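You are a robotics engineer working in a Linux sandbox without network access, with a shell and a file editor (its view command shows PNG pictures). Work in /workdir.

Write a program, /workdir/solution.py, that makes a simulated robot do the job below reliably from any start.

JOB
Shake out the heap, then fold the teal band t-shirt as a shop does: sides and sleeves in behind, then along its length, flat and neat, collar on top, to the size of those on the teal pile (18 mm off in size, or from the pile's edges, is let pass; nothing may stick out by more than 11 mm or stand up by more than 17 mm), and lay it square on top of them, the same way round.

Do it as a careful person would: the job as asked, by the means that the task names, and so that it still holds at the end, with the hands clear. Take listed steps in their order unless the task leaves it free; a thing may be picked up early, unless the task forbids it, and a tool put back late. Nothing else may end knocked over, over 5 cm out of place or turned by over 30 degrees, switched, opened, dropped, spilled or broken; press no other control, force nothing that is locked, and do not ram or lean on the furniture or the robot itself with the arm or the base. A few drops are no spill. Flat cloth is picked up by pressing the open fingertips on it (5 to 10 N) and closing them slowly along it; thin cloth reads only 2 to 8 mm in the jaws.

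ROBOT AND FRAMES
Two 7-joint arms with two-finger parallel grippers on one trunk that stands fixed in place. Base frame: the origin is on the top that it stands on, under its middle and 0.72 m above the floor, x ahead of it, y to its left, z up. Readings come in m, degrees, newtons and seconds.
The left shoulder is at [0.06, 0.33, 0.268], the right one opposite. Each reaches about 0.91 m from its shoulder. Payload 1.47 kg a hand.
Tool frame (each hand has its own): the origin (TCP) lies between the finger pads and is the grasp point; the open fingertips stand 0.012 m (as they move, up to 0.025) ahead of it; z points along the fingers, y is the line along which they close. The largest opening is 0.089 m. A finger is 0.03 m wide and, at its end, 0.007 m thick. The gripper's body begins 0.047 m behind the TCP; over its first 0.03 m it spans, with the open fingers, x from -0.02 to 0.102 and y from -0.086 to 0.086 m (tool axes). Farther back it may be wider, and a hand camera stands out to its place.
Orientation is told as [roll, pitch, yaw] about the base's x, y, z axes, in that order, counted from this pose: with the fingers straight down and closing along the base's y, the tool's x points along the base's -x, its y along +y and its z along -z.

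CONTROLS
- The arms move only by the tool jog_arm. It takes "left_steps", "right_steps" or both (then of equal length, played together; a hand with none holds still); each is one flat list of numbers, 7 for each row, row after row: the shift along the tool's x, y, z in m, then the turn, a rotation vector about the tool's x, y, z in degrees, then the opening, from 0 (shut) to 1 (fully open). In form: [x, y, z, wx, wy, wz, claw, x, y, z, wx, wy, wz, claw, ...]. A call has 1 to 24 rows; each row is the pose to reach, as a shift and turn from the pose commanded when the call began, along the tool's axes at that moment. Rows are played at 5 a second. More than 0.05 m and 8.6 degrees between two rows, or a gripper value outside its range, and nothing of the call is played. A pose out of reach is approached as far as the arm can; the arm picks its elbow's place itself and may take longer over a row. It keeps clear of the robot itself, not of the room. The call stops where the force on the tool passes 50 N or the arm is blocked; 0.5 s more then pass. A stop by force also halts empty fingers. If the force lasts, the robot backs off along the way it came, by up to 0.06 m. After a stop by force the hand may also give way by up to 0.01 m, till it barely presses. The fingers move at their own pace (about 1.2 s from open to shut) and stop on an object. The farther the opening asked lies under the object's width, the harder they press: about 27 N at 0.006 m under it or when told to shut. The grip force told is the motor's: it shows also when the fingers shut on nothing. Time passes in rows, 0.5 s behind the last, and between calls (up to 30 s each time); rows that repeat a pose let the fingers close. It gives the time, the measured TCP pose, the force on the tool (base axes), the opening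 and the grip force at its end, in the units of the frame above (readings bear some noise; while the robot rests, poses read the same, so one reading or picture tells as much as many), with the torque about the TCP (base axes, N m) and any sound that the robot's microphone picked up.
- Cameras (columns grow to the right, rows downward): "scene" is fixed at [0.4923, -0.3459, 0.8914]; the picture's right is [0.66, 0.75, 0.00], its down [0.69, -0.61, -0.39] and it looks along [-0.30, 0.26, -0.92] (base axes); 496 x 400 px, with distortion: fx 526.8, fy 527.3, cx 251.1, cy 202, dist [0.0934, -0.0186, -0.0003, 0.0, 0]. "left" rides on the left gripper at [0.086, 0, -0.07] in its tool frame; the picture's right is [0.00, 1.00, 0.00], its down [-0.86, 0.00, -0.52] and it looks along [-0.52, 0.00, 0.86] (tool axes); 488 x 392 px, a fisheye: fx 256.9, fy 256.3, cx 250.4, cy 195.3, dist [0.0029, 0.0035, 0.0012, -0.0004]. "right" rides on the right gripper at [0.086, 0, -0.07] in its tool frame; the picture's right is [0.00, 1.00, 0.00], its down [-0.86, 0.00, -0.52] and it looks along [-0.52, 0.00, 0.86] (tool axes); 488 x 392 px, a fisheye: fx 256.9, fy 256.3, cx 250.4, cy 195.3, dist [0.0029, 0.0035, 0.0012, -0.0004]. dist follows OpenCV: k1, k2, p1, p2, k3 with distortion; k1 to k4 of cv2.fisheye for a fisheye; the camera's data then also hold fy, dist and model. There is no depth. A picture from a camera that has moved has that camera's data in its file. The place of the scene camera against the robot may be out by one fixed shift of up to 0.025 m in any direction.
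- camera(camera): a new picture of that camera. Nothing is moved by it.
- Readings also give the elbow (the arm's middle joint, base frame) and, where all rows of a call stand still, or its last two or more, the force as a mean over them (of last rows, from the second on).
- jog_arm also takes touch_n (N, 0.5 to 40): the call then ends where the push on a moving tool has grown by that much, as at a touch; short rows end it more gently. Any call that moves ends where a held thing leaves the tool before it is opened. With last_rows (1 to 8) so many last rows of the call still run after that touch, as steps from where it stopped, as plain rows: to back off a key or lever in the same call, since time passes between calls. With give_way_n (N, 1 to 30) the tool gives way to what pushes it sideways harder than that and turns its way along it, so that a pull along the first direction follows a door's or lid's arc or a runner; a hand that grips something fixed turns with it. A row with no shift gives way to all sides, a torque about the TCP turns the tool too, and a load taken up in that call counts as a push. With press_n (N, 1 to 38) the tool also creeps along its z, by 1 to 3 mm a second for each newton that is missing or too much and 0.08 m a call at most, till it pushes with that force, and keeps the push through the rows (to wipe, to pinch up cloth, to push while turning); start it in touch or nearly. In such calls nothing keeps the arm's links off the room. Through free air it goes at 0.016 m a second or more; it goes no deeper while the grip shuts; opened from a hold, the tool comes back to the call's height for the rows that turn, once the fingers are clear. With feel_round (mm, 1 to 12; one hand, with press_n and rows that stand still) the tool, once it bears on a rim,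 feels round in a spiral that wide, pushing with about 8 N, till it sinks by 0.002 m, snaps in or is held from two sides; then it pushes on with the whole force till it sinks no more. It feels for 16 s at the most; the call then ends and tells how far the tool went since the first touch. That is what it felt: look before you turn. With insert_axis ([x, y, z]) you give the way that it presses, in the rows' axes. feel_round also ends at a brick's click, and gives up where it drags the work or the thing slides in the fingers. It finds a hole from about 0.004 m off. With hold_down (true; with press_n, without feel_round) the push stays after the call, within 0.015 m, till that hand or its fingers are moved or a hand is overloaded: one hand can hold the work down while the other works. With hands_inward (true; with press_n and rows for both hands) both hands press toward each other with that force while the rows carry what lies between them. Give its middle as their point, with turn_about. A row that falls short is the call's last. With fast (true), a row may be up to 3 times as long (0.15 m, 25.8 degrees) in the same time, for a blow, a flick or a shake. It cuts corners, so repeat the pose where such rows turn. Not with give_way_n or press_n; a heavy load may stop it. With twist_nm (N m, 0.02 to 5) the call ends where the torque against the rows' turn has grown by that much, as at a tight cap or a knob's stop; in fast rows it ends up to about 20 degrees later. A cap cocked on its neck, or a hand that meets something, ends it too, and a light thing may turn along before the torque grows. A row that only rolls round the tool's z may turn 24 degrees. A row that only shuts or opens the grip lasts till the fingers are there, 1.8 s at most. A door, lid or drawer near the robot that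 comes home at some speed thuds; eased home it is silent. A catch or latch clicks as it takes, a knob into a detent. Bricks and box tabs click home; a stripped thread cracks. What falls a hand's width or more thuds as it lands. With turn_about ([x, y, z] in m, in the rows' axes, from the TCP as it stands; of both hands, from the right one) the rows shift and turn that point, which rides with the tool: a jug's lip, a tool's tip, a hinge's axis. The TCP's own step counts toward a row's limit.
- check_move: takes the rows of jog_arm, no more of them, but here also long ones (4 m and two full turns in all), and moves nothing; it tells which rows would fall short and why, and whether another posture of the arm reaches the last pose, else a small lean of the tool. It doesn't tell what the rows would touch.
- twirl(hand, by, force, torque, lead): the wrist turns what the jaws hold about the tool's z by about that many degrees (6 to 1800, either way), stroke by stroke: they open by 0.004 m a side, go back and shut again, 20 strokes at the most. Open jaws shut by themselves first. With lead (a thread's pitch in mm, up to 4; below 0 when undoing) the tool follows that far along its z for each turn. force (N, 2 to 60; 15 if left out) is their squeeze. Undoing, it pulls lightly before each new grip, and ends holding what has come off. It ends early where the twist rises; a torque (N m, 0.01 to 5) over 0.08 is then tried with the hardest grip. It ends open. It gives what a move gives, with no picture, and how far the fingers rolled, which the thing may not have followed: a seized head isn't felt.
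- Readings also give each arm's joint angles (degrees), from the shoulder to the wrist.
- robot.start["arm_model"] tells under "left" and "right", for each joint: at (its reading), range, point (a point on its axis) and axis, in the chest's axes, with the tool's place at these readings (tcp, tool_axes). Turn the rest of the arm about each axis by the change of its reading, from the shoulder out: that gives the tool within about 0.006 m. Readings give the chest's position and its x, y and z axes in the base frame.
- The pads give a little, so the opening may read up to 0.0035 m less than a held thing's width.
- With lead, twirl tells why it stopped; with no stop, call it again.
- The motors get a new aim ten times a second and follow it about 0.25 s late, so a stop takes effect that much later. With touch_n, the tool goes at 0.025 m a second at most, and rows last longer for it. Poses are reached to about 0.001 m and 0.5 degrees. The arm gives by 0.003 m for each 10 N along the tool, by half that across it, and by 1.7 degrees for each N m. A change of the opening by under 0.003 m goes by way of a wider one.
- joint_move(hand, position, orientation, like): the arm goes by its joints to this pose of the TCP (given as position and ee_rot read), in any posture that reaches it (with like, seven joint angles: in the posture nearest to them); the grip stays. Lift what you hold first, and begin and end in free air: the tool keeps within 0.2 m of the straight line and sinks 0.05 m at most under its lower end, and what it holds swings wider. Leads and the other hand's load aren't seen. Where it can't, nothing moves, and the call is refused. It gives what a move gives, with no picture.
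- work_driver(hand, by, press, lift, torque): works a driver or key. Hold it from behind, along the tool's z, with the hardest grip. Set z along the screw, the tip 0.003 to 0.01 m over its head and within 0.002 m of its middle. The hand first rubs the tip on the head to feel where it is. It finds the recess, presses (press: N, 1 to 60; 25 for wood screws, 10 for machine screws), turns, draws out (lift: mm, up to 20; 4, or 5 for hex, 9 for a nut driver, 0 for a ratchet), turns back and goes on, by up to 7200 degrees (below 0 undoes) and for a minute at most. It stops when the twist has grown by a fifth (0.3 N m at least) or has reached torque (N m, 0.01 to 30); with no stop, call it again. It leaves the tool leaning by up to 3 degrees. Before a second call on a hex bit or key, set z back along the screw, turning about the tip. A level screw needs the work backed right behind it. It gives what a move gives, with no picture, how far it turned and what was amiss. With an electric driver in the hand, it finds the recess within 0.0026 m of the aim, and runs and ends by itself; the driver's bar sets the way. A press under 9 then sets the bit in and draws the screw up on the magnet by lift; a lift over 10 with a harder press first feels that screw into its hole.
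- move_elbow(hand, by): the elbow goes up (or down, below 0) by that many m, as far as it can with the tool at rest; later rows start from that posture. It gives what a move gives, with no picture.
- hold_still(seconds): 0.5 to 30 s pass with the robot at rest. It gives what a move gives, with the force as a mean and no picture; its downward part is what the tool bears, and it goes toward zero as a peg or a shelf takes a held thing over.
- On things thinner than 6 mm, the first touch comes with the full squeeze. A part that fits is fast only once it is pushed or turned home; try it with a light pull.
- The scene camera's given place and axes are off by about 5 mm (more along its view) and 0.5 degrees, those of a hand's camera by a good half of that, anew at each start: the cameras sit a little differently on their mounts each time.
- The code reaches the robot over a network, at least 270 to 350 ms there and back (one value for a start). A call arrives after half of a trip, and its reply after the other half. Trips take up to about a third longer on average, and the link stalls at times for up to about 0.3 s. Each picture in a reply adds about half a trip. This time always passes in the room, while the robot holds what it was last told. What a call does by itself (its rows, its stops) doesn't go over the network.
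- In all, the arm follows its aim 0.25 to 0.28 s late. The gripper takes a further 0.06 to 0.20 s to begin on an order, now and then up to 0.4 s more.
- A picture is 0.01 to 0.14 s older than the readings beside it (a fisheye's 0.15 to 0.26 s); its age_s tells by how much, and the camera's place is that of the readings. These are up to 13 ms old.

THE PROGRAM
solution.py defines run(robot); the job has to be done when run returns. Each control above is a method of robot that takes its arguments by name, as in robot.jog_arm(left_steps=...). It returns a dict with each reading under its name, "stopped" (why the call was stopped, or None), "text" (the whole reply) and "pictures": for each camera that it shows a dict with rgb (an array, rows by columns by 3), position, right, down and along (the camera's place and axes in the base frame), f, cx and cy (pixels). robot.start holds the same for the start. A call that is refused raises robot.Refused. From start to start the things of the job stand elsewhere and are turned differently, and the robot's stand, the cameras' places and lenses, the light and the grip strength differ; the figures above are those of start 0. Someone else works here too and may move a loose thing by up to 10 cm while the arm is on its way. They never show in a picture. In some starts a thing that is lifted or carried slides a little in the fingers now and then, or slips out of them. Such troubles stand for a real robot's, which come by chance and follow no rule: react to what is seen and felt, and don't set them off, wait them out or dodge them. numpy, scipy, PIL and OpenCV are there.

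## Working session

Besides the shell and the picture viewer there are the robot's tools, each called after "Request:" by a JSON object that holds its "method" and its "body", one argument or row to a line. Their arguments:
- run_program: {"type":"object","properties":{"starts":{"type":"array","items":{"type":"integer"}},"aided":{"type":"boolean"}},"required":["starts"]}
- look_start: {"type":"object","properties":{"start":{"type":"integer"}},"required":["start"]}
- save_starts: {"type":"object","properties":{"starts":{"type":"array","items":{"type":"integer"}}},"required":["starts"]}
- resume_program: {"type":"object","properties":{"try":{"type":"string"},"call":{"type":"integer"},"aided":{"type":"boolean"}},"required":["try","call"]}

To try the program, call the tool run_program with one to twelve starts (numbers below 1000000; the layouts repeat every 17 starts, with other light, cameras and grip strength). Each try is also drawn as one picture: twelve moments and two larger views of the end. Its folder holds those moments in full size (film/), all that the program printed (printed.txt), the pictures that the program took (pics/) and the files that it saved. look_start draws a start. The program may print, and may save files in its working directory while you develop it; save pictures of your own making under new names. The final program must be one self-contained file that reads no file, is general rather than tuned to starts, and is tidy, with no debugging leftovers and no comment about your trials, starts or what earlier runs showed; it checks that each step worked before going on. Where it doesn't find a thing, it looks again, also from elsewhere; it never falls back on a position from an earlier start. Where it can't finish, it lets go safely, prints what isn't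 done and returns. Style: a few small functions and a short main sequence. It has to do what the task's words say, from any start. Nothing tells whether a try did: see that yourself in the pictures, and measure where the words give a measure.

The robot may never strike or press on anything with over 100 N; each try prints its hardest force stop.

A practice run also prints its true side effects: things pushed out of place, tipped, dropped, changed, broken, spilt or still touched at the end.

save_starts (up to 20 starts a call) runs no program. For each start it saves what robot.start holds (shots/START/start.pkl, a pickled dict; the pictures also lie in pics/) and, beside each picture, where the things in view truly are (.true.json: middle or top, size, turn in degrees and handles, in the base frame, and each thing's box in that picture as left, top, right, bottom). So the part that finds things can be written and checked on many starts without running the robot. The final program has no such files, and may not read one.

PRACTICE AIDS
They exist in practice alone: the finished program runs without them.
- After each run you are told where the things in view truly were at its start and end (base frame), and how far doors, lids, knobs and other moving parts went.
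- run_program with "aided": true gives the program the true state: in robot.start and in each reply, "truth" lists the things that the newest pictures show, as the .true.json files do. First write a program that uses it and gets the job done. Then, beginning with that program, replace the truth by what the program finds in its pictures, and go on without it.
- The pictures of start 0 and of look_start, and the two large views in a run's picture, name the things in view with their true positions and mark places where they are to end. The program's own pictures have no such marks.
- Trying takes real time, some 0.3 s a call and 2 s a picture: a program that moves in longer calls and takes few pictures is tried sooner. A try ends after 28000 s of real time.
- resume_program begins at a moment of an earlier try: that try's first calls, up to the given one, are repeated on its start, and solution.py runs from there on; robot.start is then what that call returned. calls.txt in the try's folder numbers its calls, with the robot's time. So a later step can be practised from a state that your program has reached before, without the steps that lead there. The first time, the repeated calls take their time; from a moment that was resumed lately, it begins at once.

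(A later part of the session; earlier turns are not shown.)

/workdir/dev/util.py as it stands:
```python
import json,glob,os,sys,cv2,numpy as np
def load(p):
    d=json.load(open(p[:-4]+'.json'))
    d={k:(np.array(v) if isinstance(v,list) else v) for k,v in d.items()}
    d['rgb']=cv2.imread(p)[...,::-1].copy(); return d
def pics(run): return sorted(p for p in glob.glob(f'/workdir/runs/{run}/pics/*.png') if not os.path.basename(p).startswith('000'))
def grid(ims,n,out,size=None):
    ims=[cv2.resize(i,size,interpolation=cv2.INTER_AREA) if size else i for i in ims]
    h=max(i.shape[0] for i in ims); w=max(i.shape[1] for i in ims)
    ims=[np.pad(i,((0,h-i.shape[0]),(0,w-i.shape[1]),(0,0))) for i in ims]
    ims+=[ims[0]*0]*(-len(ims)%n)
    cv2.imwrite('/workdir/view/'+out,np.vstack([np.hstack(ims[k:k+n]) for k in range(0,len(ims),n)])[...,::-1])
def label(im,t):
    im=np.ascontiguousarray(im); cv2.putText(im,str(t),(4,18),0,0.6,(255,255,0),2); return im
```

```bash
cd /workdir; cat src/c_act.py
```

```text
# ---------------------------------------------------------------- looking

def view(hand, p, z=0.48):
    return pose(hand, p, z, lean=14 * unit(p - SHOULDER[hand]), claw=1.0)


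def view_over(hand, p, z):
    """The hand's camera straight over p."""
    return view(hand, p - 0.03 * unit(p - SHOULDER[hand]), z)


def park(hand):
    return view(hand, 0.3 + 0.33j if hand == "left" else 0.3 - 0.5j, 0.4)


def find_pile(arms, near, beside=False):
    """The pile's rectangle, seen from right above it. beside: the cells that the shirt covers."""
    places = [near, near - 0.15, near + 0.15j - 0.05]
    for _ in range(5):
        arms.go({"left": [view_over("left", places[0], 0.4)]})
        green = greenness(arms.picture("left"), PILE_TOP - 0.01)
        patch = pile_patch(green)
        pile = cloth(green, patch | ndimage.binary_dilation(patch, iterations=20) & ~np.array(beside), folded=True)
        if pile is None or not pile.face_up:
            places.append(places.pop(0))
            continue
        box = rectangle(pile)
        if abs(box.centre - places[0]) < 0.03:
            return SimpleNamespace(centre=box.centre, axis=box.axis, length=LENGTH, width=WIDTH)
        places[0] = box.centre
    raise Setback("the pile is not in sight")


def survey(arms):
    """Where the table ends, where the pile lies, and the middle of the free part between them."""
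    arms.swing("right", view("right", 0.36 - 0.3j, 0.43))
    arms.swing("left", view("left", 0.36 + 0.25j, 0.4))
    green = greenness(arms.picture("right"), 0.0)
    table = ndimage.binary_opening(ndimage.median_filter(np.nan_to_num(green, nan=-1) > -0.06, 5), iterations=3)
    steps = np.arange(0, 0.55, CELL)
    far, right = (np.median([steps[inside(table, p + way * steps).argmin()] for p in starts])
                  for way, starts in ((1, 0.3 - 1j * np.linspace(0, 0.33, 12)), (-1j, np.linspace(0.2, 0.5, 12) - 0.1j)))
    pile = find_pile(arms, 0.5 + 0.28j)
    left = (pile.centre + pile.axis * (np.array([-1, 1]) * LENGTH - 1j * WIDTH) / 2).imag.min()
    return SimpleNamespace(far=0.3 + far, right=-0.1 - right, pile=pile, middle=max(left - 0.275, -0.1 - right + 0.27))


def find_shirt(arms, room, hand, z=0.004, folded=False):
    green = greenness(arms.picture(hand), z)
    table = (GRID.real < room.far + 0.03) & (GRID.imag > room.right - 0.03)
    return cloth(green, table & ~ndimage.binary_dilation(pile_patch(green), iterations=6), folded)


def look(arms, room, z=0.004, over=None):
    """Lifts the hands clear and finds the shirt with the right hand's camera, else with the left's."""
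    for hand, other, middle in (("right", "left", room.middle - 0.06), ("left", "right", room.middle + 0.2)):
        goals = {hand: view(hand, complex(0.37, middle)) if over is None else view_over(hand, over, 0.33), other: park(other)}
        arms.go({h: [arms.raised(h), goal] for h, goal in goals.items()})
        shirt = find_shirt(arms, room, hand, z, folded=over is not None)
        if shirt:
            return shirt
    raise Setback("the shirt is not in sight")


def neat_box(thing, axis, length, what):
    """The rectangle round the folded shirt, if that fills it and has the right size."""
    box = rectangle(thing, axis)
    if (abs(box.length - length) > LEEWAY or abs(box.width - WIDTH) > LEEWAY
            or beyond(box, thing.edge).max() > STICK_OUT or thing.area < 0.92 * box.length * box.width):
        raise Setback(f"the {what} is not neat")
    return box


# ---------------------------------------------------------------- holding cloth

def check(arms, hands):
    if not all(arms.holds(hand) for hand in hands):
        raise Setback("a hand holds no cloth")


def pinch(arms, spots, thick=0.006, force=7):
    """Presses the open fingertips on the cloth and shuts them. spots: for each hand, a place and a heading."""
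    goals = {}
    for hand, (p, heading) in spots.items():
        at, rot, _ = pose(hand, p, thick, heading)
        at += UP * (abs(rot.as_matrix()[2, :2]) @ [0.015, 0.024])
        apart = p - np.mean([spot[0] for spot in spots.values()])
        wide = 0.4 * apart if abs(apart) < 0.14 else 0j
        goals[hand] = [pose(hand, p + wide, z, heading, claw=0.45) for z in (0.27, 0.1)] + [(at + 0.012 * UP, rot), (at,)]
    for claw in (0.45, 0.65):
        arms.go(goals)
        arms.play({hand: [(arms.pos[hand], arms.rot[hand], c) for c in (claw, claw, 0.0)] for hand in goals}, press_n=force)
        goals = {hand: [(*way[-2], 0.65), way[-1]] for hand, way in goals.items() if not arms.holds(hand)}
        if not goals:
            return
    raise Setback("the fingers took no cloth")


def clamp(arms, spots):
    """Takes the edge of a stack: the outer finger stays on the table while the inner one draws all layers against it.

    spots: for each hand, a place on the edge, the way inward and a heading.
    """
    def stage(hand, gap):
        edge, inward, heading = spots[hand]
        lean = np.arcsin(0.006 / (gap + 0.007))
        middle = edge + inward * (0.0144 - 0.1 * gap)
        return *pose(hand, middle, (gap / 2 + 0.007) * np.sin(lean) - 0.0015, heading, np.degrees(lean) * inward)[:2], gap / 0.089
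    ways = {}
    for hand, (edge, inward, heading) in spots.items():
        at, rot, claw = stage(hand, 0.054)
        ways[hand] = [pose(hand, edge - 0.03 * inward, 0.25, heading, 8 * inward, claw), (at + 0.03 * UP, rot), (at + 0.008 * UP,), (at,)]
    arms.go(ways)
    arms.play({hand: [stage(hand, gap) for gap in np.linspace(0.054, 0.014, 8)] + [(*stage(hand, 0.014)[:2], 0.0)] * 2 for hand in spots})
    check(arms, spots)


def let_go(arms, hands):
    """Opens the fingers and draws them back along themselves."""
    arms.go({hand: [(None, None, 0.4), (arms.pos[hand] + arms.rot[hand].apply([0, 0, -0.04]),)] for hand in hands})


def brush_off(arms, strokes):
    """Opens the fingers and brushes the edge that they held down flat as they rise."""
    line = unit(arms.at("left") - arms.at("right"))
    arms.go({hand: [(None, None, 0.4), (arms.pos[hand] + xyz(stroke, 0.012),), (arms.pos[hand] + xyz(stroke, 0.03),),
                    (arms.pos[hand] + xyz(stroke + 0.02 * SIDE[hand] * line, 0.06),)] for hand, stroke in strokes.items()}, step=0.025)


def shake(arms, hands, stroke):
    arms.play({hand: [(arms.pos[hand] - np.array(stroke) * k, arms.rot[hand], 0.0) for k in (1, 0, 1, 0)] for hand in hands}, fast=True)
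    check(arms, hands)


class Pair:
    """Both hands on the cloth. line points from the right hand to the left; twists turn it into each hand's heading."""

    def __init__(self, arms, twists=(-1, 1)):
        self.arms, self.twist = arms, dict(zip(HANDS, twists))
        left, right = (arms.at(hand) for hand in HANDS)
        self.half, self.line = np.linalg.norm(arms.tips("left") - arms.tips("right")) / 2, unit(left - right)
        self.centre, self.z = (left + right) / 2, max(arms.tips(hand)[2] for hand in HANDS)

    @classmethod
    def take(cls, arms, left, right):
        if abs(left - right) < 0.2:
            raise Setback("the hands would come too near each other")
        pinch(arms, {"left": (left, unit(right - left)), "right": (right, unit(left - right))}, thick=0.008)
        return cls(arms)

    def carry(self, *stations, step=0.045):
        """stations: (centre, height, line) each."""
        goals = {hand: [] for hand in HANDS}
        for centre, z, line in stations:
            turn = np.angle(line / self.line)
            n = int(max(np.hypot(abs(centre - self.centre) + abs(turn) * self.half, z - self.z) / step, abs(turn) / 0.13)) + 1
            for t, hand in product(np.arange(1, n + 1) / n, HANDS):
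                now = self.line * np.exp(1j * turn * t)
                goals[hand].append(pose(hand, self.centre + (centre - self.centre) * t + SIDE[hand] * self.half * now,
                                        self.z + (z - self.z) * t, self.twist[hand] * now))
            self.centre, self.z, self.line = centre, z, line
        self.arms.go(goals, step=0.0495)
        check(self.arms, HANDS)

    def stretch(self):
        """Draws the left hand away till the cloth is taut."""
        arms = self.arms
        end = pose("left", arms.at("right") + 0.56 * self.line, self.z, self.twist["left"] * self.line)
        arms.go({"left": [end]}, step=0.015, touch_n=2)
        self.half = abs(arms.at("left") - arms.at("right")) / 2 - 0.006
        self.carry((self.centre, self.z, self.line))


# ---------------------------------------------------------------- shaking out

def spread(pair, room, hang, line=1j):
    """Lifts the shirt, shakes it and lays it down, drawing it toward the robot till it lies smooth."""
    pair.carry((pair.centre, pair.z + 0.1, pair.line), (0.45 + 1j * room.middle, hang + 0.1, 1j))
    pair.stretch()
    shake(pair.arms, HANDS, [0.1, 0, 0.06])
    pair.half = min(pair.half, 0.245)
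    y = max(room.middle, room.right + 0.045 + pair.half)
    start = complex(0.69, y + 0.15 * -line.real)
    end = complex(np.clip(room.far - 0.38, 0.23, 0.26), y) + pair.half * line.real
    pair.carry((start, hang + 0.03, line))
    pair.carry((start, hang, line), (start + (hang - 0.04) * unit(end - start), 0.04, line), (end, 0.012, line))
    let_go(pair.arms, HANDS)


def trail(arms, room, hand, hang):
    """Lets the shirt hang from one hand, shakes it and draws it out along the table, toward that hand's side."""
    other, side = HANDS[hand == "left"], SIDE[hand]
    middle, run = complex(0.38, room.middle), min(hang, 0.41)
    heading = 1j if hand == "right" else None
    arms.go({hand: [arms.raised(hand), pose(hand, middle, hang + 0.1, heading)], other: [arms.raised(other), park(other)]})
    shake(arms, [hand], [0, 0, 0.13])
    way = [(0, 0.08), (0, 0.025), (0.5, 0.025), (1, 0.025)]
    arms.go({hand: [pose(hand, middle + 1j * side * (run * t - 0.2), hang + up - run * t, heading) for t, up in way]})
    check(arms, [hand])


def pinch_end(arms, room, hand, shirt):
    """Pinches that end of the shirt which lies on the hand's side."""
    if shirt is None:
        raise Setback("the shirt's end is not in sight")
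    tip = shirt.edge[(shirt.edge.imag * SIDE[hand]).argmax()]
    inward = unit(GRID[shirt.mask & (abs(GRID - tip) < 0.06)].mean() - tip)
    spot = hold_spot(shirt, tip, 1j * inward, room)
    if abs(spot - arms.at(HANDS[hand == "left"])) < 0.25 and any(map(arms.holds, HANDS)):
        raise Setback("the shirt hangs too short")
    pinch(arms, {hand: (spot, max(inward, -inward, key=lambda h: (h / (0.5 - 1j * SIDE[hand])).real))}, thick=0.012)


def grab_heap(arms, room, shirt):
    """Shuts the left hand on the top of the heap, lower each time that it finds nothing."""
    top = GRID[shirt.mask][ndimage.distance_transform_edt(shirt.mask)[shirt.mask].argmax()]
    base = PILE_TOP if beyond(room.pile, top) < 0.03 else 0
    arms.go({"left": [pose("left", top, 0.25, claw=0.5)]})
    for z in (0.06, 0.035) if shirt.area < 0.04 else ():
        arms.go({"left": [pose("left", top, base + z, claw=0.5), (None, None, 0.0)]})
        if arms.now["left_grip_width"] > 0.002:
            return
        arms.go({"left": [(None, None, 0.5)]})
    pinch(arms, {"left": (top, None)}, thick=base + 0.02)


def shake_out(arms, room, by_end=False):
    """Hangs the shirt up, then from the end that hung lowest, and spreads it between that and the next lowest."""
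    shirt = look(arms, room, 0.02)
    arms.go({"right": [park("right")]})
    if by_end:
        pinch_end(arms, room, "left", shirt)
    else:
        grab_heap(arms, room, shirt)
    trail(arms, room, "left", 0.52 if by_end else 0.34)
    let_go(arms, ["left"])
    pinch_end(arms, room, "right", look(arms, room))
    trail(arms, room, "right", 0.56)
    arms.go({"left": [view("left", complex(0.35, room.middle + 0.17), 0.34)]})
    pinch_end(arms, room, "left", find_shirt(arms, room, "left"))
    spread(Pair(arms), room, 0.335)


def best_corners(shirt, side, held):
    """The corners to open the shirt by: sleeve and hem, or both sleeves if it has to be turned round."""
    if side.cost > 0.028:
        return corner_pair(shirt, held)
    return on_top_edge(side, 0.11 + 0.3j), side.hem if side.hem_left else on_top_edge(side, 0.06 - 0.32j)


def lay_by_corners(arms, room, shirt, corners):
    p, q = (hold_spot(shirt, corner, 1j * unit(corners[0] - corners[1]), room) for corner in corners)
    spread(Pair.take(arms, *((p, q) if is_left(p, q) else (q, p))), room, 0.425)


# ---------------------------------------------------------------- folding

def lay_by_side(arms, room, shirt, side):
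    """Takes the shirt by the fold line of one side; if it lay front up, that side so comes to hang behind."""
    shoulder = entry(shirt, on_top_edge(side, 0.025 + 1j * FOLD), side.top_axis, 0.02)
    hem = side.hem + 0.03 * (side.axis + side.out)
    if side.square:
        hem = entry(shirt, side.hem - (HEM.imag - FOLD) * side.low_axis * 1j * side.sign, -side.low_axis, 0.018)
    pair = Pair.take(arms, *(hold_spot(shirt, p, side.out, room) for p in (hem, shoulder)))
    spread(pair, room, 0.355, 1j * np.exp(0.14j))


def fold_over(arms, moves, rise, height, **how):
    """Pinches an edge and carries it over in an arc. moves: for each hand, start, end, heading and the lean at the end."""
    pinch(arms, {hand: (start, heading) for hand, (start, _, heading, _) in moves.items()}, **how)
    n = int(max(abs(end - start) for start, end, *_ in moves.values()) / 0.025) + 1
    arms.go({hand: [pose(hand, start + (end - start) * (1 - np.cos(np.pi * t)) / 2,
                         0.004 + height * t + rise * abs(end - start) / 2 * np.sin(np.pi * t), heading, lean * t * unit(start - end))
                    for t in np.arange(1, n + 1) / n] for hand, (start, end, heading, lean) in moves.items()}, step=0.0495)
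    check(arms, HANDS)
    brush_off(arms, {hand: 0.012 * unit(end - start) for hand, (start, end, *_) in moves.items()})


def fold_second_side(arms, room, shirt, side, crease):
    """Folds the open side of the shirt, which lies front down, over its back."""
    start, along = crease
    out, moves = along * 1j * side.sign, {}
    for hand, near, depth, roll in (("left", side.hem - 0.02 * along, 0.008, 0.024),
                                    ("right", on_top_edge(side, 0.127 + 0.262j), 0.005, 0.029)):
        spot = entry(shirt, near, -out, depth)
        spot -= out * max(spot.real - room.far + 0.02, 0)
        flap = ((spot - start) / out).real - STRIP
        moves[hand] = spot, spot - out * (2 * flap - roll), -SIDE[hand] * along, 25
    fold_over(arms, moves, 0.7, 0.008)


def fold_sides(arms, room):
    """Spreads the shirt anew till it lies front down with one side on its back, then folds the other side in.

    Returns the way from collar to hem.
    """
    behind, by_side = False, 0
    for step in count(1):
        if arms.now["time"] > LAST_SPREAD:
            raise Setback("the shirt does not come to lie flat")
        held = [arms.at(hand) for hand in HANDS]
        shirt = look(arms, room)
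        side = find_side(shirt, room.far)
        crease = behind and side.flat and not shirt.face_up and first_crease(shirt, side)
        if crease:
            fold_second_side(arms, room, shirt, side, crease)
            return crease[1]
        by_side = by_side + 1 if side.hem_left and side.cost < 0.0175 - 0.003 * by_side else 0
        behind = by_side and shirt.face_up
        corners = shirt.area > 0.066 and step % 8 and best_corners(shirt, side, held)
        if by_side:
            lay_by_side(arms, room, shirt, side)
        elif corners:
            lay_by_corners(arms, room, shirt, corners)
        else:
            shake_out(arms, room, by_end=step % 2 and np.ptp(shirt.edge.imag) > 0.3)


def end_spots(strip, box, way, depth):
    """The places that lie depth inside one end of the strip, near its two edges, the far one first."""
    inward, end = -way * box.axis, box.centre + way * box.axis * box.length / 2
    outs = sorted((1j * box.axis, -1j * box.axis), key=lambda out: -out.real)
    sides = (entry(strip, end + 0.05 * inward + out * box.width / 2, -out, 0.02) for out in outs)
    return [entry(strip, p - 0.04 * inward, inward, depth) for p in sides]


def fold_length(arms, room, axis):
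    """Rolls the collar's half over the hem's, low enough to keep the sleeves in; returns where the packet lies."""
    strip = look(arms, room, 0.007)
    box = neat_box(strip, axis, HEM.real, "strip")
    starts = end_spots(strip, box, -1, 0.006)
    shoulders = ((np.mean(starts) - box.centre) / box.axis).real + box.length / 2
    shift = np.mean(end_spots(strip, box, 1, shoulders + 0.042)) - np.mean(starts)
    moves = {hand: (p, p + shift, -1j * box.axis, lean) for hand, p, lean in zip(HANDS, starts, (25, 5))}
    fold_over(arms, moves, 0.28, 0.016, thick=0.012, force=8)
    return box.centre + box.axis * box.length / 4


# ---------------------------------------------------------------- stacking

def lay_on_pile(arms, room, near, axis):
    """Takes the folded shirt by its sides, near the collar, and draws it on to the pile."""
    shirt = look(arms, room, 0.016, near)
    packet = neat_box(shirt, -axis, LENGTH, "packet")
    pile = room.pile = find_pile(arms, room.pile.centre, ndimage.binary_dilation(shirt.mask, iterations=5))
    across, hold = packet.axis * 1j, 0.06 - packet.length / 2
    clamp(arms, {hand: (packet.centre + hold * packet.axis + side * across * packet.width / 2, -side * across, side * packet.axis)
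                 for hand, side in SIDE.items()})
    aim = pile.axis * np.exp(0.05j)          # the hanging packet lags behind the hands' turn
    start, end, line = pile.centre + aim * (LENGTH / 2 - 0.02), pile.centre + aim * hold, aim * 1j
    pair = Pair(arms, (-1j, 1j))
    pair.carry((pair.centre + 0.04 * packet.axis, 0.1, pair.line), step=0.035)
    pair.carry((pair.centre + 0.09 * packet.axis, 0.26, pair.line), (start, 0.26, line), step=0.035)
    pair.carry((start, PILE_TOP + 0.17, line), (end, PILE_TOP + 0.014, line), step=0.025)
    brush_off(arms, {hand: 0.012 * side * line for hand, side in SIDE.items()})
    arms.go({"left": [arms.raised("left")], "right": [pose("right", complex(0.36, room.middle), 0.27)]})


def pat_flat(arms, pile):
    spots = pile.centre + pile.axis * np.array([-0.03 + 0.07j, 0.03 + 0.07j, 0.088 + 0.07j, 0.04,
                                                0.088 - 0.07j, 0.03 - 0.07j, -0.03 - 0.07j])
    arms.go({"left": [pose("left", p, PILE_TOP + z, pile.axis, claw=0.45) for p in spots for z in (0.055, 0.02, 0.01, 0.01, 0.055)]})


def check_stack(arms, pile):
    """Looks down along both sides of the pile: the shirt on it has to be neat, front up, and in line with its edges."""
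    masks = [beyond(pile, GRID) < 0.1] * 2
    for side in (1, -1):
        arms.go({"left": [arms.raised("left"), view_over("left", pile.centre + 0.07j * side * pile.axis, 0.32)]})
        green = greenness(arms.picture("left"), PILE_TOP + 0.014)
        stack, shirt = (cloth(green, within, folded=True) for within in (masks[0], masks[1] & ~ndimage.binary_opening(green > 0.68)))
        if shirt is None or not shirt.face_up:
            raise Setback("the shirt does not lie front up on the pile")
        masks = stack.mask, shirt.mask
    box = neat_box(shirt, pile.axis, LENGTH, "shirt on the pile")
    corners = np.array([1 + 1j, 1 - 1j, -1 - 1j, -1 + 1j]) / 2
    ours, theirs = (b.centre + b.axis * (corners.real * b.length + 1j * corners.imag * b.width) for b in (box, pile))
    off = (ours - theirs) / pile.axis
    if max(*abs(off.real), *abs(off.imag), beyond(box, stack.edge).max() - 0.008) > LEEWAY:
        raise Setback("the shirt does not lie square on the pile")


def take_back(arms, room):
    """Takes the shirt off the pile again."""
    pinch(arms, {"left": (room.pile.centre, None)}, thick=PILE_TOP + 0.025)
    arms.go({"left": [pose("left", room.pile.centre, 0.45)]})


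def put_down(arms, room):
    """Lays down whatever is still held, over the free part of the table, and draws the hands back."""
    lifted = [hand for hand in HANDS if arms.holds(hand) and arms.tips(hand)[2] > 0.06]
    with suppress(Setback):
        if lifted:
            let_go(arms, [HANDS[lifted[0] == "left"]])
            trail(arms, room, lifted[0], 0.42)
    for hand in HANDS:
        with suppress(Setback):
            let_go(arms, [hand])
    with suppress(Setback):
        arms.go({hand: [arms.raised(hand), park(hand)] for hand in HANDS})
    for hand in HANDS:
        with suppress(Setback):
            arms.swing(hand, park(hand))
```

```bash
cd /workdir; cat src/d_main.py src/y_var.py src/z_debug.py; cat dev/build.sh
```

```text
# ---------------------------------------------------------------- the job

def attempt(arms, room, afresh):
    if afresh:
        shake_out(arms, room)
    axis = fold_sides(arms, room)
    packet = fold_length(arms, room, axis)
    lay_on_pile(arms, room, packet, axis)
    try:
        pat_flat(arms, room.pile)
        check_stack(arms, room.pile)
    except Setback:
        if arms.now["time"] < LAST_ATTEMPT:
            take_back(arms, room)
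        raise


def run(robot):
    arms = Arms(robot)
    try:
        room = survey(arms)
    except Setback as why:
        print(f"Not done, the shirt was not touched: {why}.")
        return
    for number in count():
        try:
            attempt(arms, room, afresh=number % 2 == 0)
            return
        except Setback as why:
            late = arms.now["time"] > LAST_ATTEMPT
            put_down(arms, room)
            if late:
                print(f"Not done, the shirt is not neatly on the pile: {why}.")
                return


LAST_ATTEMPT, LAST_SPREAD = 300, 420


# ---- development only
import os, re, time as _time
LOG = open("log.txt", "a") if "runs" in os.getcwd() else None
START = int(re.findall(r"start(\d+)", os.getcwd())[-1]) if "start" in os.getcwd() else int(os.environ.get("START", 0))
T0 = _time.time()
np.set_printoptions(precision=4, suppress=True)


def brief(x):
    if isinstance(x, SimpleNamespace):
        return {k: brief(v) for k, v in vars(x).items() if k not in ("mask", "edge", "ink")}
    return np.round(x, 4).tolist() if isinstance(x, (float, complex, np.ndarray, np.generic)) and not isinstance(x, np.bool_) else x


def say(*a):
    print(*map(brief, a), file=LOG, flush=True)


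def hook(name, before=None, after=None):
    f = globals()[name]
    def g(*a, **k):
        if before: before(*a, **k)
        r = f(*a, **k)
        if after: after(r, *a, **k)
        return r
    globals()[name] = g


def _neat(thing, axis, length, what):
    box = rectangle(thing, axis)
    local = (thing.edge - box.centre) / box.axis
    say(what.upper().split()[-1].replace("PILE", "STACK"), box, "beyond %.4f fill %.3f" % (beyond(box, thing.edge).max(), thing.area / box.length / box.width),
        [round(1000 * np.ptp(local.imag[abs(local.real - u * box.length) < 0.01])) for u in np.linspace(-0.42, 0.45, 7)])


def _crease(r, shirt, side):
    local = (shirt.edge - side.neck) / side.axis
    along, across = local.real, local.imag * side.sign
    part = (across < -0.06) & (along > 0.07) & (along < HEM.real - 0.035)
    if part.sum() >= 60:
        line = np.polyfit(along[part], across[part], 1); off = np.polyval(line, along) - across
        say("  crease", np.polyval(line, [0.04, HEM.real]) + STRIP / 2, off.max(), off[part].min())


hook("survey", after=lambda r, *a: say("ROOM far=%.4f right=%.4f middle=%.4f" % (r.far, r.right, r.middle), r.pile))
hook("find_side", after=lambda r, shirt, far: say("SEEN area %.3f up %s" % (shirt.area, shirt.face_up), r))
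hook("first_crease", after=_crease)
hook("find_pile", after=lambda r, *a: say("  pile", r))
hook("neat_box", _neat)
hook("lay_by_corners", lambda arms, room, shirt, c: say("CORNERS", np.array(c)))
hook("shake_out", lambda arms, room, by_end=False: say("ENDSHAKE" if by_end else "SHAKE"))
for _n, _t in (("lay_by_side", "SIDE"), ("fold_second_side", "FOLD"), ("take_back", "TAKEBACK"), ("pat_flat", "PAT")):
    hook(_n, lambda *a, _t=_t: say(_t))
hook("check_stack", after=lambda *a: say("DONE"))
_init = Setback.__init__
Setback.__init__ = lambda self, *a: (say("SETBACK", *a), _init(self, *a))[1]


class Logged:
    def __init__(self, robot):
        self.r, self.start, self.Refused, self.n = robot, robot.start, robot.Refused, 0

    def __getattr__(self, name):
        def call(**k):
            r = getattr(self.r, name)(**k)
            self.n += 1
            hands = [h for h in HANDS if h + "_steps" in k or k.get("hand") == h]
            opts = {a: b for a, b in k.items() if "steps" not in a and name != "joint_move"}
            notes = [l for l in r.get("text", "").split("\n") if re.search("reach|thud|short", l)]
            say("  [%4.0f] t=%.1f #%d %s %s" % (_time.time() - T0, r.get("time", -1), self.n, name, len(k[hands[0] + "_steps"]) // 7 if name == "jog_arm" else ""), opts or "",
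                (r.get("stopped") or "").split(";")[0].replace("the force on the tool changed by as much as was asked", "touch"),
                *["%s %s F%s w%.1f q%s" % (h[0].upper(), r[h + "_position"], r[h + "_wrist_force"], 1000 * r[h + "_grip_width"], np.round(r[h + "_joint angles"]).astype(int).tolist()) for h in hands], *notes)
            if name == "camera":
                for o in r.get("truth") or []:
                    if "band" in o["name"]:
                        say("     truth", {a: b for a, b in o.items() if a not in ("name", "box")})
            return r
        return call


_run = run


def run(robot):
    _run(Logged(robot))
cd /workdir/src; cat a_arms.py b_see.py c_act.py d_main.py y_var.py z_debug.py > ../solution.py
```

```bash
cd /workdir; cat dev/dry.py dev/fake.py dev/kin.py; cat dev/acts.py dev/states.py dev/fin.py dev/lg.py; nproc; ls runs | tail -20
```

```text
import sys,os; sys.path[:0]=['/workdir/dev','/workdir']
os.environ['START']=sys.argv[1]
import numpy as np, cv2, fake, solution as S
LAY = {0:(.54,-.43,.367+.267j,93),1:(.645,-.37,.412+.301j,95),2:(.595,-.43,.372+.262j,76),4:(.6,-.53,.358+.209j,105),5:(.64,-.38,.417+.356j,111),6:(.635,-.37,.423+.336j,74),7:(.69,-.43,.455+.29j,80),8:(.64,-.37,.441+.349j,82),9:(.74,-.37,.54+.341j,106),10:(.74,-.42,.544+.263j,107),11:(.59,-.43,.317+.296j,74),12:(.605,-.43,.345+.251j,99),13:(.74,-.37,.541+.345j,107),14:(.74,-.37,.557+.3j,97),15:(.74,-.38,.536+.32j,111),16:(.545,-.48,.319+.206j,75)}
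start=int(sys.argv[1]); collar=-1; quiet=len(sys.argv)<3
far,right,pc,yaw=LAY[start%17]; pa=np.exp(1j*np.radians(yaw-90))
half=np.r_[S.TOP_EDGE[4:],0.19+0.174j,S.HEM,0.48]
fold=np.array([0.015,0.011+0.03j,S.NECK,0.008+0.07j,0.023+0.1045j,0.48+0.1045j,0.48])
def shape(a,b,x,y,ink=True,collar=-1):
    ax=-1j*collar; P=np.r_[a,b.conj()[::-1]]; P=P if (1j*ax).real>0 else P.conj()
    return x+1j*y+(P-0.24)*ax, ink and x+1j*y+(0.15-0.24)*ax
state={'k':-1,'stack':False}
def shapes(m):
    circ=np.exp(1j*np.linspace(0,6.28,20))
    x=np.clip(far-.38,.23,.26)+.1
    return [(far-.13-.2j+0.1*circ,None),(0.38+1j*m+0.06*circ.real+0.15j*circ.imag,None),(0.38+1j*(m-.05)+0.06*circ.real+0.18j*circ.imag,None),
      (np.array([.22+.25j,.27-.25j,.51+.05j])+1j*m,None), shape(half,half,0.37,m,collar=1), shape(half,half,0.37,m), shape(half,fold,x,m,None), shape(fold,fold,x,m,None),
      (x+1j*(m+.12)+np.array([.107+.122j,.107-.122j,-.107-.122j,-.107+.122j]),x+1j*(m+.09))]
def paint(xy):
    z=xy[...,0]+1j*xy[...,1]; im=np.zeros(z.shape+(3,),'u1'); im[:]=(110,75,45)
    im[(z.real<far)&(z.imag>right)]=(165,145,120)
    cam=complex(*state['cam'][:2]); h=0.055 if state['stack'] else 0.035
    l=(cam+(z-cam)*(1-h/state['cam'][2])-pc)/pa; im[(abs(l.real)<.122)&(abs(l.imag)<.1075)]=(58,94,80) if state['stack'] else (42,88,75); im[abs(l-.04)<.03]=(220,180,100)
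    if state['k']>=0 and not state['stack']:
        P,ink=shapes(state['m'])[min(state['k'],8)]; m=np.zeros(S.GRID.shape,'u1'); c=(S.CORNER-P)/S.CELL
        cv2.fillPoly(m,[np.c_[c.imag,c.real].round().astype('i4')],1); im[S.inside(m,z)>0]=(58,94,80)
        if ink: im[abs(z-ink)<.03]=(220,180,100)
    return im
fs=S.find_shirt
def find(arms,room,*a,**k):
    state['k']+=1; state['m']=room.middle; return fs(arms,room,*a,**k)
S.find_shirt=find
S.hook('pat_flat',lambda *a:state.update(stack=True))
class F(fake.Fake):
    def jog_arm(s,**k):
        if 'touch_n' in k:
            for h in s.p:
                if h+'_steps' in k: k[h+'_steps']=k[h+'_steps'][:14]
            r=super().jog_arm(**k); r['stopped']='the force on the tool changed by as much as was asked'; return r
        return super().jog_arm(**k)
    def camera(s,camera):
        state['cam']=s.p[camera]+s.R[camera].apply([.086,0,-.07]); return super().camera(camera)
    def out(s,**k):
        r=super().out(**k); r['text']=''; r['stopped']=None; r['truth']=[]
        for h in s.p:
            if abs(s.q[h][6])>165: print('  !! J7',h,s.n,s.q[h].round())
        return r
if quiet: S.say=lambda *a: None if str(a[0]).startswith(('  [','SEEN','ROOM','  ')) else print(*[x for x in a if isinstance(x,str)],'call',rb.n,'t',round(rb.r['time']))
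S.LAST_ATTEMPT=1
rb=F(start%17,fake.painter(paint)); S.run(rb); print('time',rb.r['time'])
"""A kinematic stand-in for the robot, to catch programming errors before a real try."""
import sys,pickle,numpy as np
sys.path.insert(0,'/workdir/dev')
from scipy.spatial.transform import Rotation as Rot
import kin
D=Rot.from_matrix(np.diag([-1.,1,-1]))
class Refused(Exception): pass
class Fake:
    Refused=Refused
    def __init__(s,start,pic_fn=None,ik=True):
        s.start=pickle.load(open(f'/workdir/shots/{start}/start.pkl','rb')); s.r=dict(s.start); s.pic_fn=pic_fn; s.ik=ik; s.n=0
        s.p={h:np.array(s.r[h+'_position']) for h in('left','right')}; s.R={h:Rot.from_euler('xyz',s.r[h+'_ee_rot'],degrees=True)*D for h in s.p}
        s.q={h:np.array(s.r[h+'_joint angles']) for h in s.p}; s.c={h:1 for h in s.p}
    def out(s,**k):
        for h in s.p:
            s.r[h+'_position']=s.p[h].round(4).tolist(); s.r[h+'_ee_rot']=(s.R[h]*D.inv()).as_euler('xyz',degrees=True).tolist()
            s.r[h+'_joint angles']=s.q[h].tolist(); s.r[h+'_grip_width']=max(0.0035,s.c[h]*0.089); s.r[h+'_grasp_force']=27 if s.c[h]==0 else 0
        return dict(s.r,**{'pictures':{},**k})
    def jog_arm(s,left_steps=None,right_steps=None,fast=False,**o):
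        s.n+=1; rows={h:np.reshape(v,(-1,7)) for h,v in (('left',left_steps),('right',right_steps)) if v is not None}
        assert len({len(v) for v in rows.values()})==1
        n=len(next(iter(rows.values()))); assert 1<=n<=24
        p0=dict(s.p);R0=dict(s.R);k=3 if fast else 1
        for i in range(n):
            for h,v in rows.items():
                p=p0[h]+R0[h].apply(v[i,:3]);R=R0[h]*Rot.from_rotvec(v[i,3:6],degrees=True)
                assert np.linalg.norm(p-s.p[h])<=0.05*k and np.degrees((R*s.R[h].inv()).magnitude())<=8.6*k and 0<=v[i,6]<=1,(h,i)
                s.p[h],s.R[h],s.c[h]=p,R,v[i,6]
                if s.ik and (i%2==0 or i==n-1):
                    s.q[h],e,er=kin.ik(h,p,R,s.q[h])
                    if e>0.004 or er>2: print('  !! IK call',s.n,'row',i,h,p.round(3),round(e,3),round(er,1),s.q[h].round())
            if s.ik and (i%2==0 or i==n-1):
                d=gap(s.q)
                if d<0.02: print('  !! arms close call',s.n,'row',i,round(d,3),s.p['left'].round(2),s.p['right'].round(2))
        s.r['time']+=0.85+0.2*n
        return s.out()
    def joint_move(s,hand,position,orientation,like=None):
        s.p[hand]=np.array(position);s.R[hand]=Rot.from_euler('xyz',orientation,degrees=True)*D
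        s.q[hand],e,er=kin.ik(hand,s.p[hand],s.R[hand],np.array(like,float))
        if e>0.004: print('  !! IK swing',hand,e)
        return s.out()
    def hold_still(s,seconds): return s.out()
    def camera(s,camera):
        pic=dict(s.start['pictures'][camera])
        if camera!='scene':
            R=s.R[camera]; pic.update(position=s.p[camera]+R.apply([.086,0,-.07]),right=R.apply([0,1,0]),down=R.apply([-.8557,0,-.5175]),along=R.apply([-.5175,0,.8557]))
            if s.pic_fn: pic['rgb']=s.pic_fn(pic)
        return s.out(pictures={camera:pic},truth=[{'name':'band','own_corners':[[.31,-.25,0],[.53,-.25,0],[.53,.01,0],[.31,.01,0]],'neck':0,'lies_open':0.9,'top_z':0}])
def balls(h,q):
    p,R,pts,_=kin.fk(h,q)
    seg=lambda a,b,r,n:[(*(a+(b-a)*t),r) for t in np.linspace(0,1,n)]
    return np.array(seg(pts[0]*[1,1,0],pts[0],.06,4)+seg(pts[0],pts[3],.06,5)+seg(pts[3],pts[5],.055,6)+seg(pts[5],pts[6],.05,2)+seg(pts[6],p-R[:,2]*.06,.05,3)+[(*p,.025),(*(p+R@[.086,0,-.07]),.025)])
def gap(q):
    a,b=balls('left',q['left']),balls('right',q['right'])
    return (np.linalg.norm(a[:,None,:3]-b[None,:,:3],axis=2)-a[:,None,3]-b[None,:,3]).min()
def painter(fn):
    def paint(pic):
        v,u=np.mgrid[:392,:488]; x=(u-pic['cx'])/pic['f']; y=(v-pic['cy'])/pic['fy']; t=np.hypot(x,y)+1e-9
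        d=(np.sin(t)/t*x)[...,None]*pic['right']+(np.sin(t)/t*y)[...,None]*pic['down']+np.cos(t)[...,None]*pic['along']
        k=-pic['position'][2]/np.minimum(d[...,2],-1e-3); return fn(pic['position'][:2]+d[...,:2]*k[...,None])
    return paint
import pickle,numpy as np
from scipy.spatial.transform import Rotation as Rot
from scipy.optimize import least_squares
M=pickle.load(open('/workdir/shots/0/start.pkl','rb'))['arm_model']
CH=np.array([0,0,0.268])
def fk(h,q):
    m=M[h]; R=np.eye(3); t=np.zeros(3); pts=[]; axs=[]
    for p,a,q0,qq in zip(m['point'],m['axis'],m['at'],q):
        p=np.array(p);a=np.array(a)/np.linalg.norm(a)
        pts.append(R@p+t+CH); axs.append(R@a)
        r=Rot.from_rotvec(a*np.radians(qq-q0)).as_matrix()
        t=R@(p-r@p)+t; R=R@r
    return R@np.array(m['tcp'])+t+CH, R@np.array(m['tool_axes']).T, np.array(pts), np.array(axs)
def ik(h,p,rot,q0,w=0.002):
    lim=np.array(M[h]['range'])
    def f(q):
        a,R,_,_=fk(h,q)
        return np.r_[(a-p)*10,Rot.from_matrix(R@rot.as_matrix().T).as_rotvec()*3,np.radians(q-q0)*w*10]
    r=least_squares(f,np.clip(q0,lim[:,0]+1,lim[:,1]-1),bounds=(lim[:,0],lim[:,1]),x_scale=50,max_nfev=60)
    return r.x,np.linalg.norm(r.fun[:3])/10,np.degrees(np.linalg.norm(r.fun[3:6])/3)
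if __name__=='__main__':
    np.set_printoptions(precision=3,suppress=True)
    for h in M:
        for q in [[0,0,0,90,0,90,0],[30,0,0,90,0,90,0],[0,0,0,90,0,90,30],[0,0,0,90,0,60,0],[0,0,0,90,0,0,0],[0,20,0,90,0,90,0],[0,0,0,60,0,90,0]]:
            p,R,pts,_=fk(h,q); print(h,q,p,'x',R[:,0],'z',R[:,2],'elbow',pts[3],'wrist',pts[5])
    print(fk('right',[115.1, -11.9, -91.3, 67.6, 1.3, 139.4, -152.7])[0], fk('left',[109.4, -104.8, -21.7, 112.4, -55.2, 130.1, -175.1])[0])
import sys,re,glob
for d in sorted(glob.glob(f'/workdir/runs/{sys.argv[1]}_start*'),key=lambda s:int(s.split('start')[1])):
    out=[];t=0;n=0
    for l in open(d+'/log.txt'):
        m=re.search(r't=(\d+\.\d) #(\d+)',l)
        if m: t=float(m[1]);n=int(m[2])
        if re.match('SHAKE|SIDE|CORNERS|TUCK|STRIP|PACKET|SETBACK|[A-Z]{3,}',l) and not l.startswith(('SEEN','ROOM')):
            w=l.split()[0]; out.append(f'{w}@{n}'+('('+l[8:60].strip()+')' if w=='SETBACK' else ''))
    print(d.split('/')[-1],' '.join(out))
import sys,re; sys.path[:0]=['/workdir/dev','/workdir']
from m2 import *
import data
run=sys.argv[1]; rows=[]; N=int(os.environ.get('N',6)); skip=int(os.environ.get('SKIP',0))
for s in sys.argv[2:]:
    row=[analyse(st.p,st.room,st.tag+' '+st.act,st.truth) for st in data.states(f'{run}_start{s}')[skip:][:int(os.environ.get('MAX',99))]]
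    rows+=[row[k:k+N] for k in range(0,len(row),N)]
n=max(map(len,rows)); w=int(min(400,2000/n))
grid([i for r in rows for i in r+[rows[0][0]*0]*(n-len(r))],n,'a.png',(w,int(w*360/430)))
import sys,re; sys.path[:0]=['/workdir/dev','/workdir']
from util import *
import solution as S
def px(z): c=(S.CORNER-z)/S.CELL; return np.array([c.imag,c.real]).T
ims=[]
for s in sys.argv[2:]:
    run=f'{sys.argv[1]}_start{s}'; ps=pics(run); k=-1; row=[]; pile=None
    for l in open(f'/workdir/runs/{run}/log.txt'):
        if ' camera ' in l: k+=1
        if l.startswith('  pile'): pile=eval(l[7:])
        m=re.match(r'(STRIP|PACKET|STACK) (\{.*?\})',l)
        if m:
            b=eval(m[2]); z={'STRIP':.007,'PACKET':.016,'STACK':.055}[m[1]]; x,y=px(b['centre']).astype(int); w=135 if m[1]=='STRIP' else 85
            for kk in ([k-1,k] if m[1]=='STACK' else [k]):
                im=(255*(S.from_above(load(ps[kk]),z)/255.)**0.7).astype('u1'); im=cv2.resize(im[y-85:y+85,x-w:x+w],None,fx=2.5,fy=2.5,interpolation=cv2.INTER_CUBIC)
                for bb,col in [(b,(255,0,0))]+([(pile,(255,255,255))] if m[1]=='STACK' else []):
                    c=np.array([1+1j,1-1j,-1-1j,-1+1j])/2; c=bb['centre']+bb['axis']*(c.real*bb['length']+1j*c.imag*bb['width'])
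                    cv2.polylines(im,[((px(c)-[x-w,y-85]+.3)*2.5).astype('i4')],1,col,1)
                if m[1]=='STRIP' and row: ims.append(np.hstack(row)); row=[]
                row.append(label(im,'%s %s %.0fx%.0f'%(s,m[1],b['length']*1e3,b['width']*1e3)))
    if row: ims.append(np.hstack(row))
if not os.environ.get('ALL'): ims=[i for i in ims if i.shape[1]>700]
grid(ims,1,'a.png')
import sys,re
run,s,a,b=sys.argv[1:5]; n=0
for l in open(f'/workdir/runs/{run}_start{s}/log.txt'):
    m=re.search(r'#(\d+)',l)
    if m: n=int(m[1])
    if int(a)<=n<=int(b) and not l.startswith(('ROOM','     truth')) and ' camera' not in l:
        l=re.sub(r'^  \[.*?\] |jog_arm |stopped in |the push on the tool.*?asked|; the commanded.*?one|np.complex128|np.float64','',l.rstrip())
        if len(sys.argv)<6: l=re.sub(r' q\[.*?\]','',l)
        print(re.sub(r'(\d\.\d{3})\d+',r'\1',l).replace(', ',',')[:260])
2
022_start39
022_start40
022_start43
022_start45
022_start47
022_start48
022_start49
022_start50
023_start51
023_start52
023_start53
023_start55
023_start56
023_start57
023_start58
023_start59
023_start61
023_start62
023_start63
023_start67
```

```bash
cd /workdir; python3 dev/acts.py 023; python3 dev/acts.py 022; python3 dev/fin.py 023 51 52 53 55 56 57 58 59 61 62 63 67
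```

```text
023_start51 SHAKE@6 SETBACK@24(the shirt hangs too short) ENDSHAKE@35 CORNERS@66 CORNERS@77 SETBACK@83(the fingers took no cloth) SHAKE@89 SETBACK@97(the fingers took no cloth) CORNERS@103 SETBACK@109(the fingers took no cloth)
023_start52 SHAKE@6 CORNERS@35 SETBACK@41(the fingers took no cloth) CORNERS@48 SETBACK@54(the fingers took no cloth) SHAKE@60 SETBACK@68(the fingers took no cloth) CORNERS@74 SETBACK@80(the fingers took no cloth) SHAKE@86 SETBACK@94(the fingers took no cloth) CORNERS@100 SETBACK@106(the fingers took no cloth) SHAKE@112 SETBACK@120(the fingers took no cloth)
023_start53 SHAKE@6 CORNERS@35 SIDE@46 SIDE@57 FOLD@68 STRIP@74 SETBACK@79(the fingers took no cloth) CORNERS@85 SIDE@96 SIDE@107 FOLD@120 STRIP@126 PACKET@132 PAT@142 STACK@147 SETBACK@147(the shirt does not lie square on the pile)
023_start55 SHAKE@6 ENDSHAKE@35 CORNERS@64 CORNERS@75 SETBACK@81(the fingers took no cloth) CORNERS@88 SETBACK@94(the fingers took no cloth) SHAKE@100 SETBACK@108(the fingers took no cloth)
023_start56 SHAKE@6 CORNERS@35 SETBACK@41(the fingers took no cloth) CORNERS@48 SETBACK@54(the fingers took no cloth) SHAKE@60 SETBACK@68(the fingers took no cloth) CORNERS@74 SETBACK@80(the fingers took no cloth) SHAKE@86 SETBACK@94(the fingers took no cloth) CORNERS@100 SETBACK@106(the fingers took no cloth) SHAKE@112 SETBACK@120(the fingers took no cloth)
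023_start57 SHAKE@6 CORNERS@35 CORNERS@46 CORNERS@57 SIDE@68 FOLD@79 STRIP@85 PACKET@91 PAT@101 STACK@106 DONE@106
023_start58 SHAKE@6 ENDSHAKE@35 SIDE@64 SIDE@75 SIDE@86 FOLD@97 STRIP@103 SETBACK@108(the fingers took no cloth)
023_start59 SHAKE@6 CORNERS@35 CORNERS@46 SETBACK@52(the fingers took no cloth) CORNERS@59 SETBACK@65(the fingers took no cloth) SHAKE@71 SETBACK@79(the fingers took no cloth) CORNERS@85 SETBACK@91(the fingers took no cloth) SHAKE@97 SETBACK@105(the fingers took no cloth) CORNERS@111 SETBACK@117(the fingers took no cloth)
023_start61 SHAKE@6 ENDSHAKE@35 SIDE@64 SIDE@75 FOLD@86 STRIP@92 SETBACK@97(the fingers took no cloth) ENDSHAKE@103 CORNERS@132 SETBACK@142(the shirt does not come to lie flat)
023_start62 SHAKE@6 ENDSHAKE@35 CORNERS@64 CORNERS@75 SETBACK@81(the fingers took no cloth) CORNERS@88 SETBACK@94(the fingers took no cloth) SHAKE@100 SETBACK@108(the fingers took no cloth)
023_start63 SHAKE@6 ENDSHAKE@35 CORNERS@64 CORNERS@75 CORNERS@87 CORNERS@99 CORNERS@110 CORNERS@122 SHAKE@134 SETBACK@143(the fingers took no cloth)
023_start67 SHAKE@6 CORNERS@35 CORNERS@46 SETBACK@48(the left hand fell short) CORNERS@54 CORNERS@65 CORNERS@77 CORNERS@88 SIDE@99 SIDE@110 SIDE@121 FOLD@134 STRIP@140 SETBACK@145(the fingers took no cloth)
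022_start34 SHAKE@8 SIDE@37 SIDE@49 FOLD@61 STRIP@67 PACKET@73 PILE@75 STACK@85 PAT@89
022_start35 SHAKE@8 CORNERS@37 TURN@49 CORNERS@70 SIDE@82
022_start36 SHAKE@8 CORNERS@37 SIDE@49 CORNERS@61 SIDE@73 CORNERS@85
022_start38 SHAKE@8 SETBACK@15(stopped in row 3 (left hand): the held thing left th) SHAKE@17 TURN@46 SETBACK@58(stopped in row 8 (right hand): the held thing left t) SETBACK@61(the left hand fell short)
022_start39 SHAKE@8 CORNERS@37 TURN@49 SIDE@70 SIDE@82
022_start40 SHAKE@8 SETBACK@31(a hand holds no cloth) SHAKE@36 TURN@67
022_start43 SHAKE@8 SIDE@37 SIDE@49 SIDE@61 FOLD@73 STRIP@79 PACKET@85 PILE@87 STACK@98 PAT@102
022_start45 SHAKE@8 SETBACK@25(the shirt hangs too short) SHAKE@31 SIDE@62 CORNERS@74 SIDE@86
022_start47 SHAKE@8 CORNERS@37 SIDE@49 SIDE@61 SIDE@73 FOLD@85 STRIP@91 PACKET@97 PILE@99 STACK@110 PAT@114
022_start48 SHAKE@8 CORNERS@37 SIDE@49 SIDE@61 SIDE@73 SIDE@85
022_start49 SHAKE@8 CORNERS@37 TURN@49 SETBACK@62(a hand holds no cloth) SHAKE@67
022_start50 SHAKE@8 CORNERS@37 CORNERS@49 CORNERS@61 CORNERS@73 CORNERS@85
```

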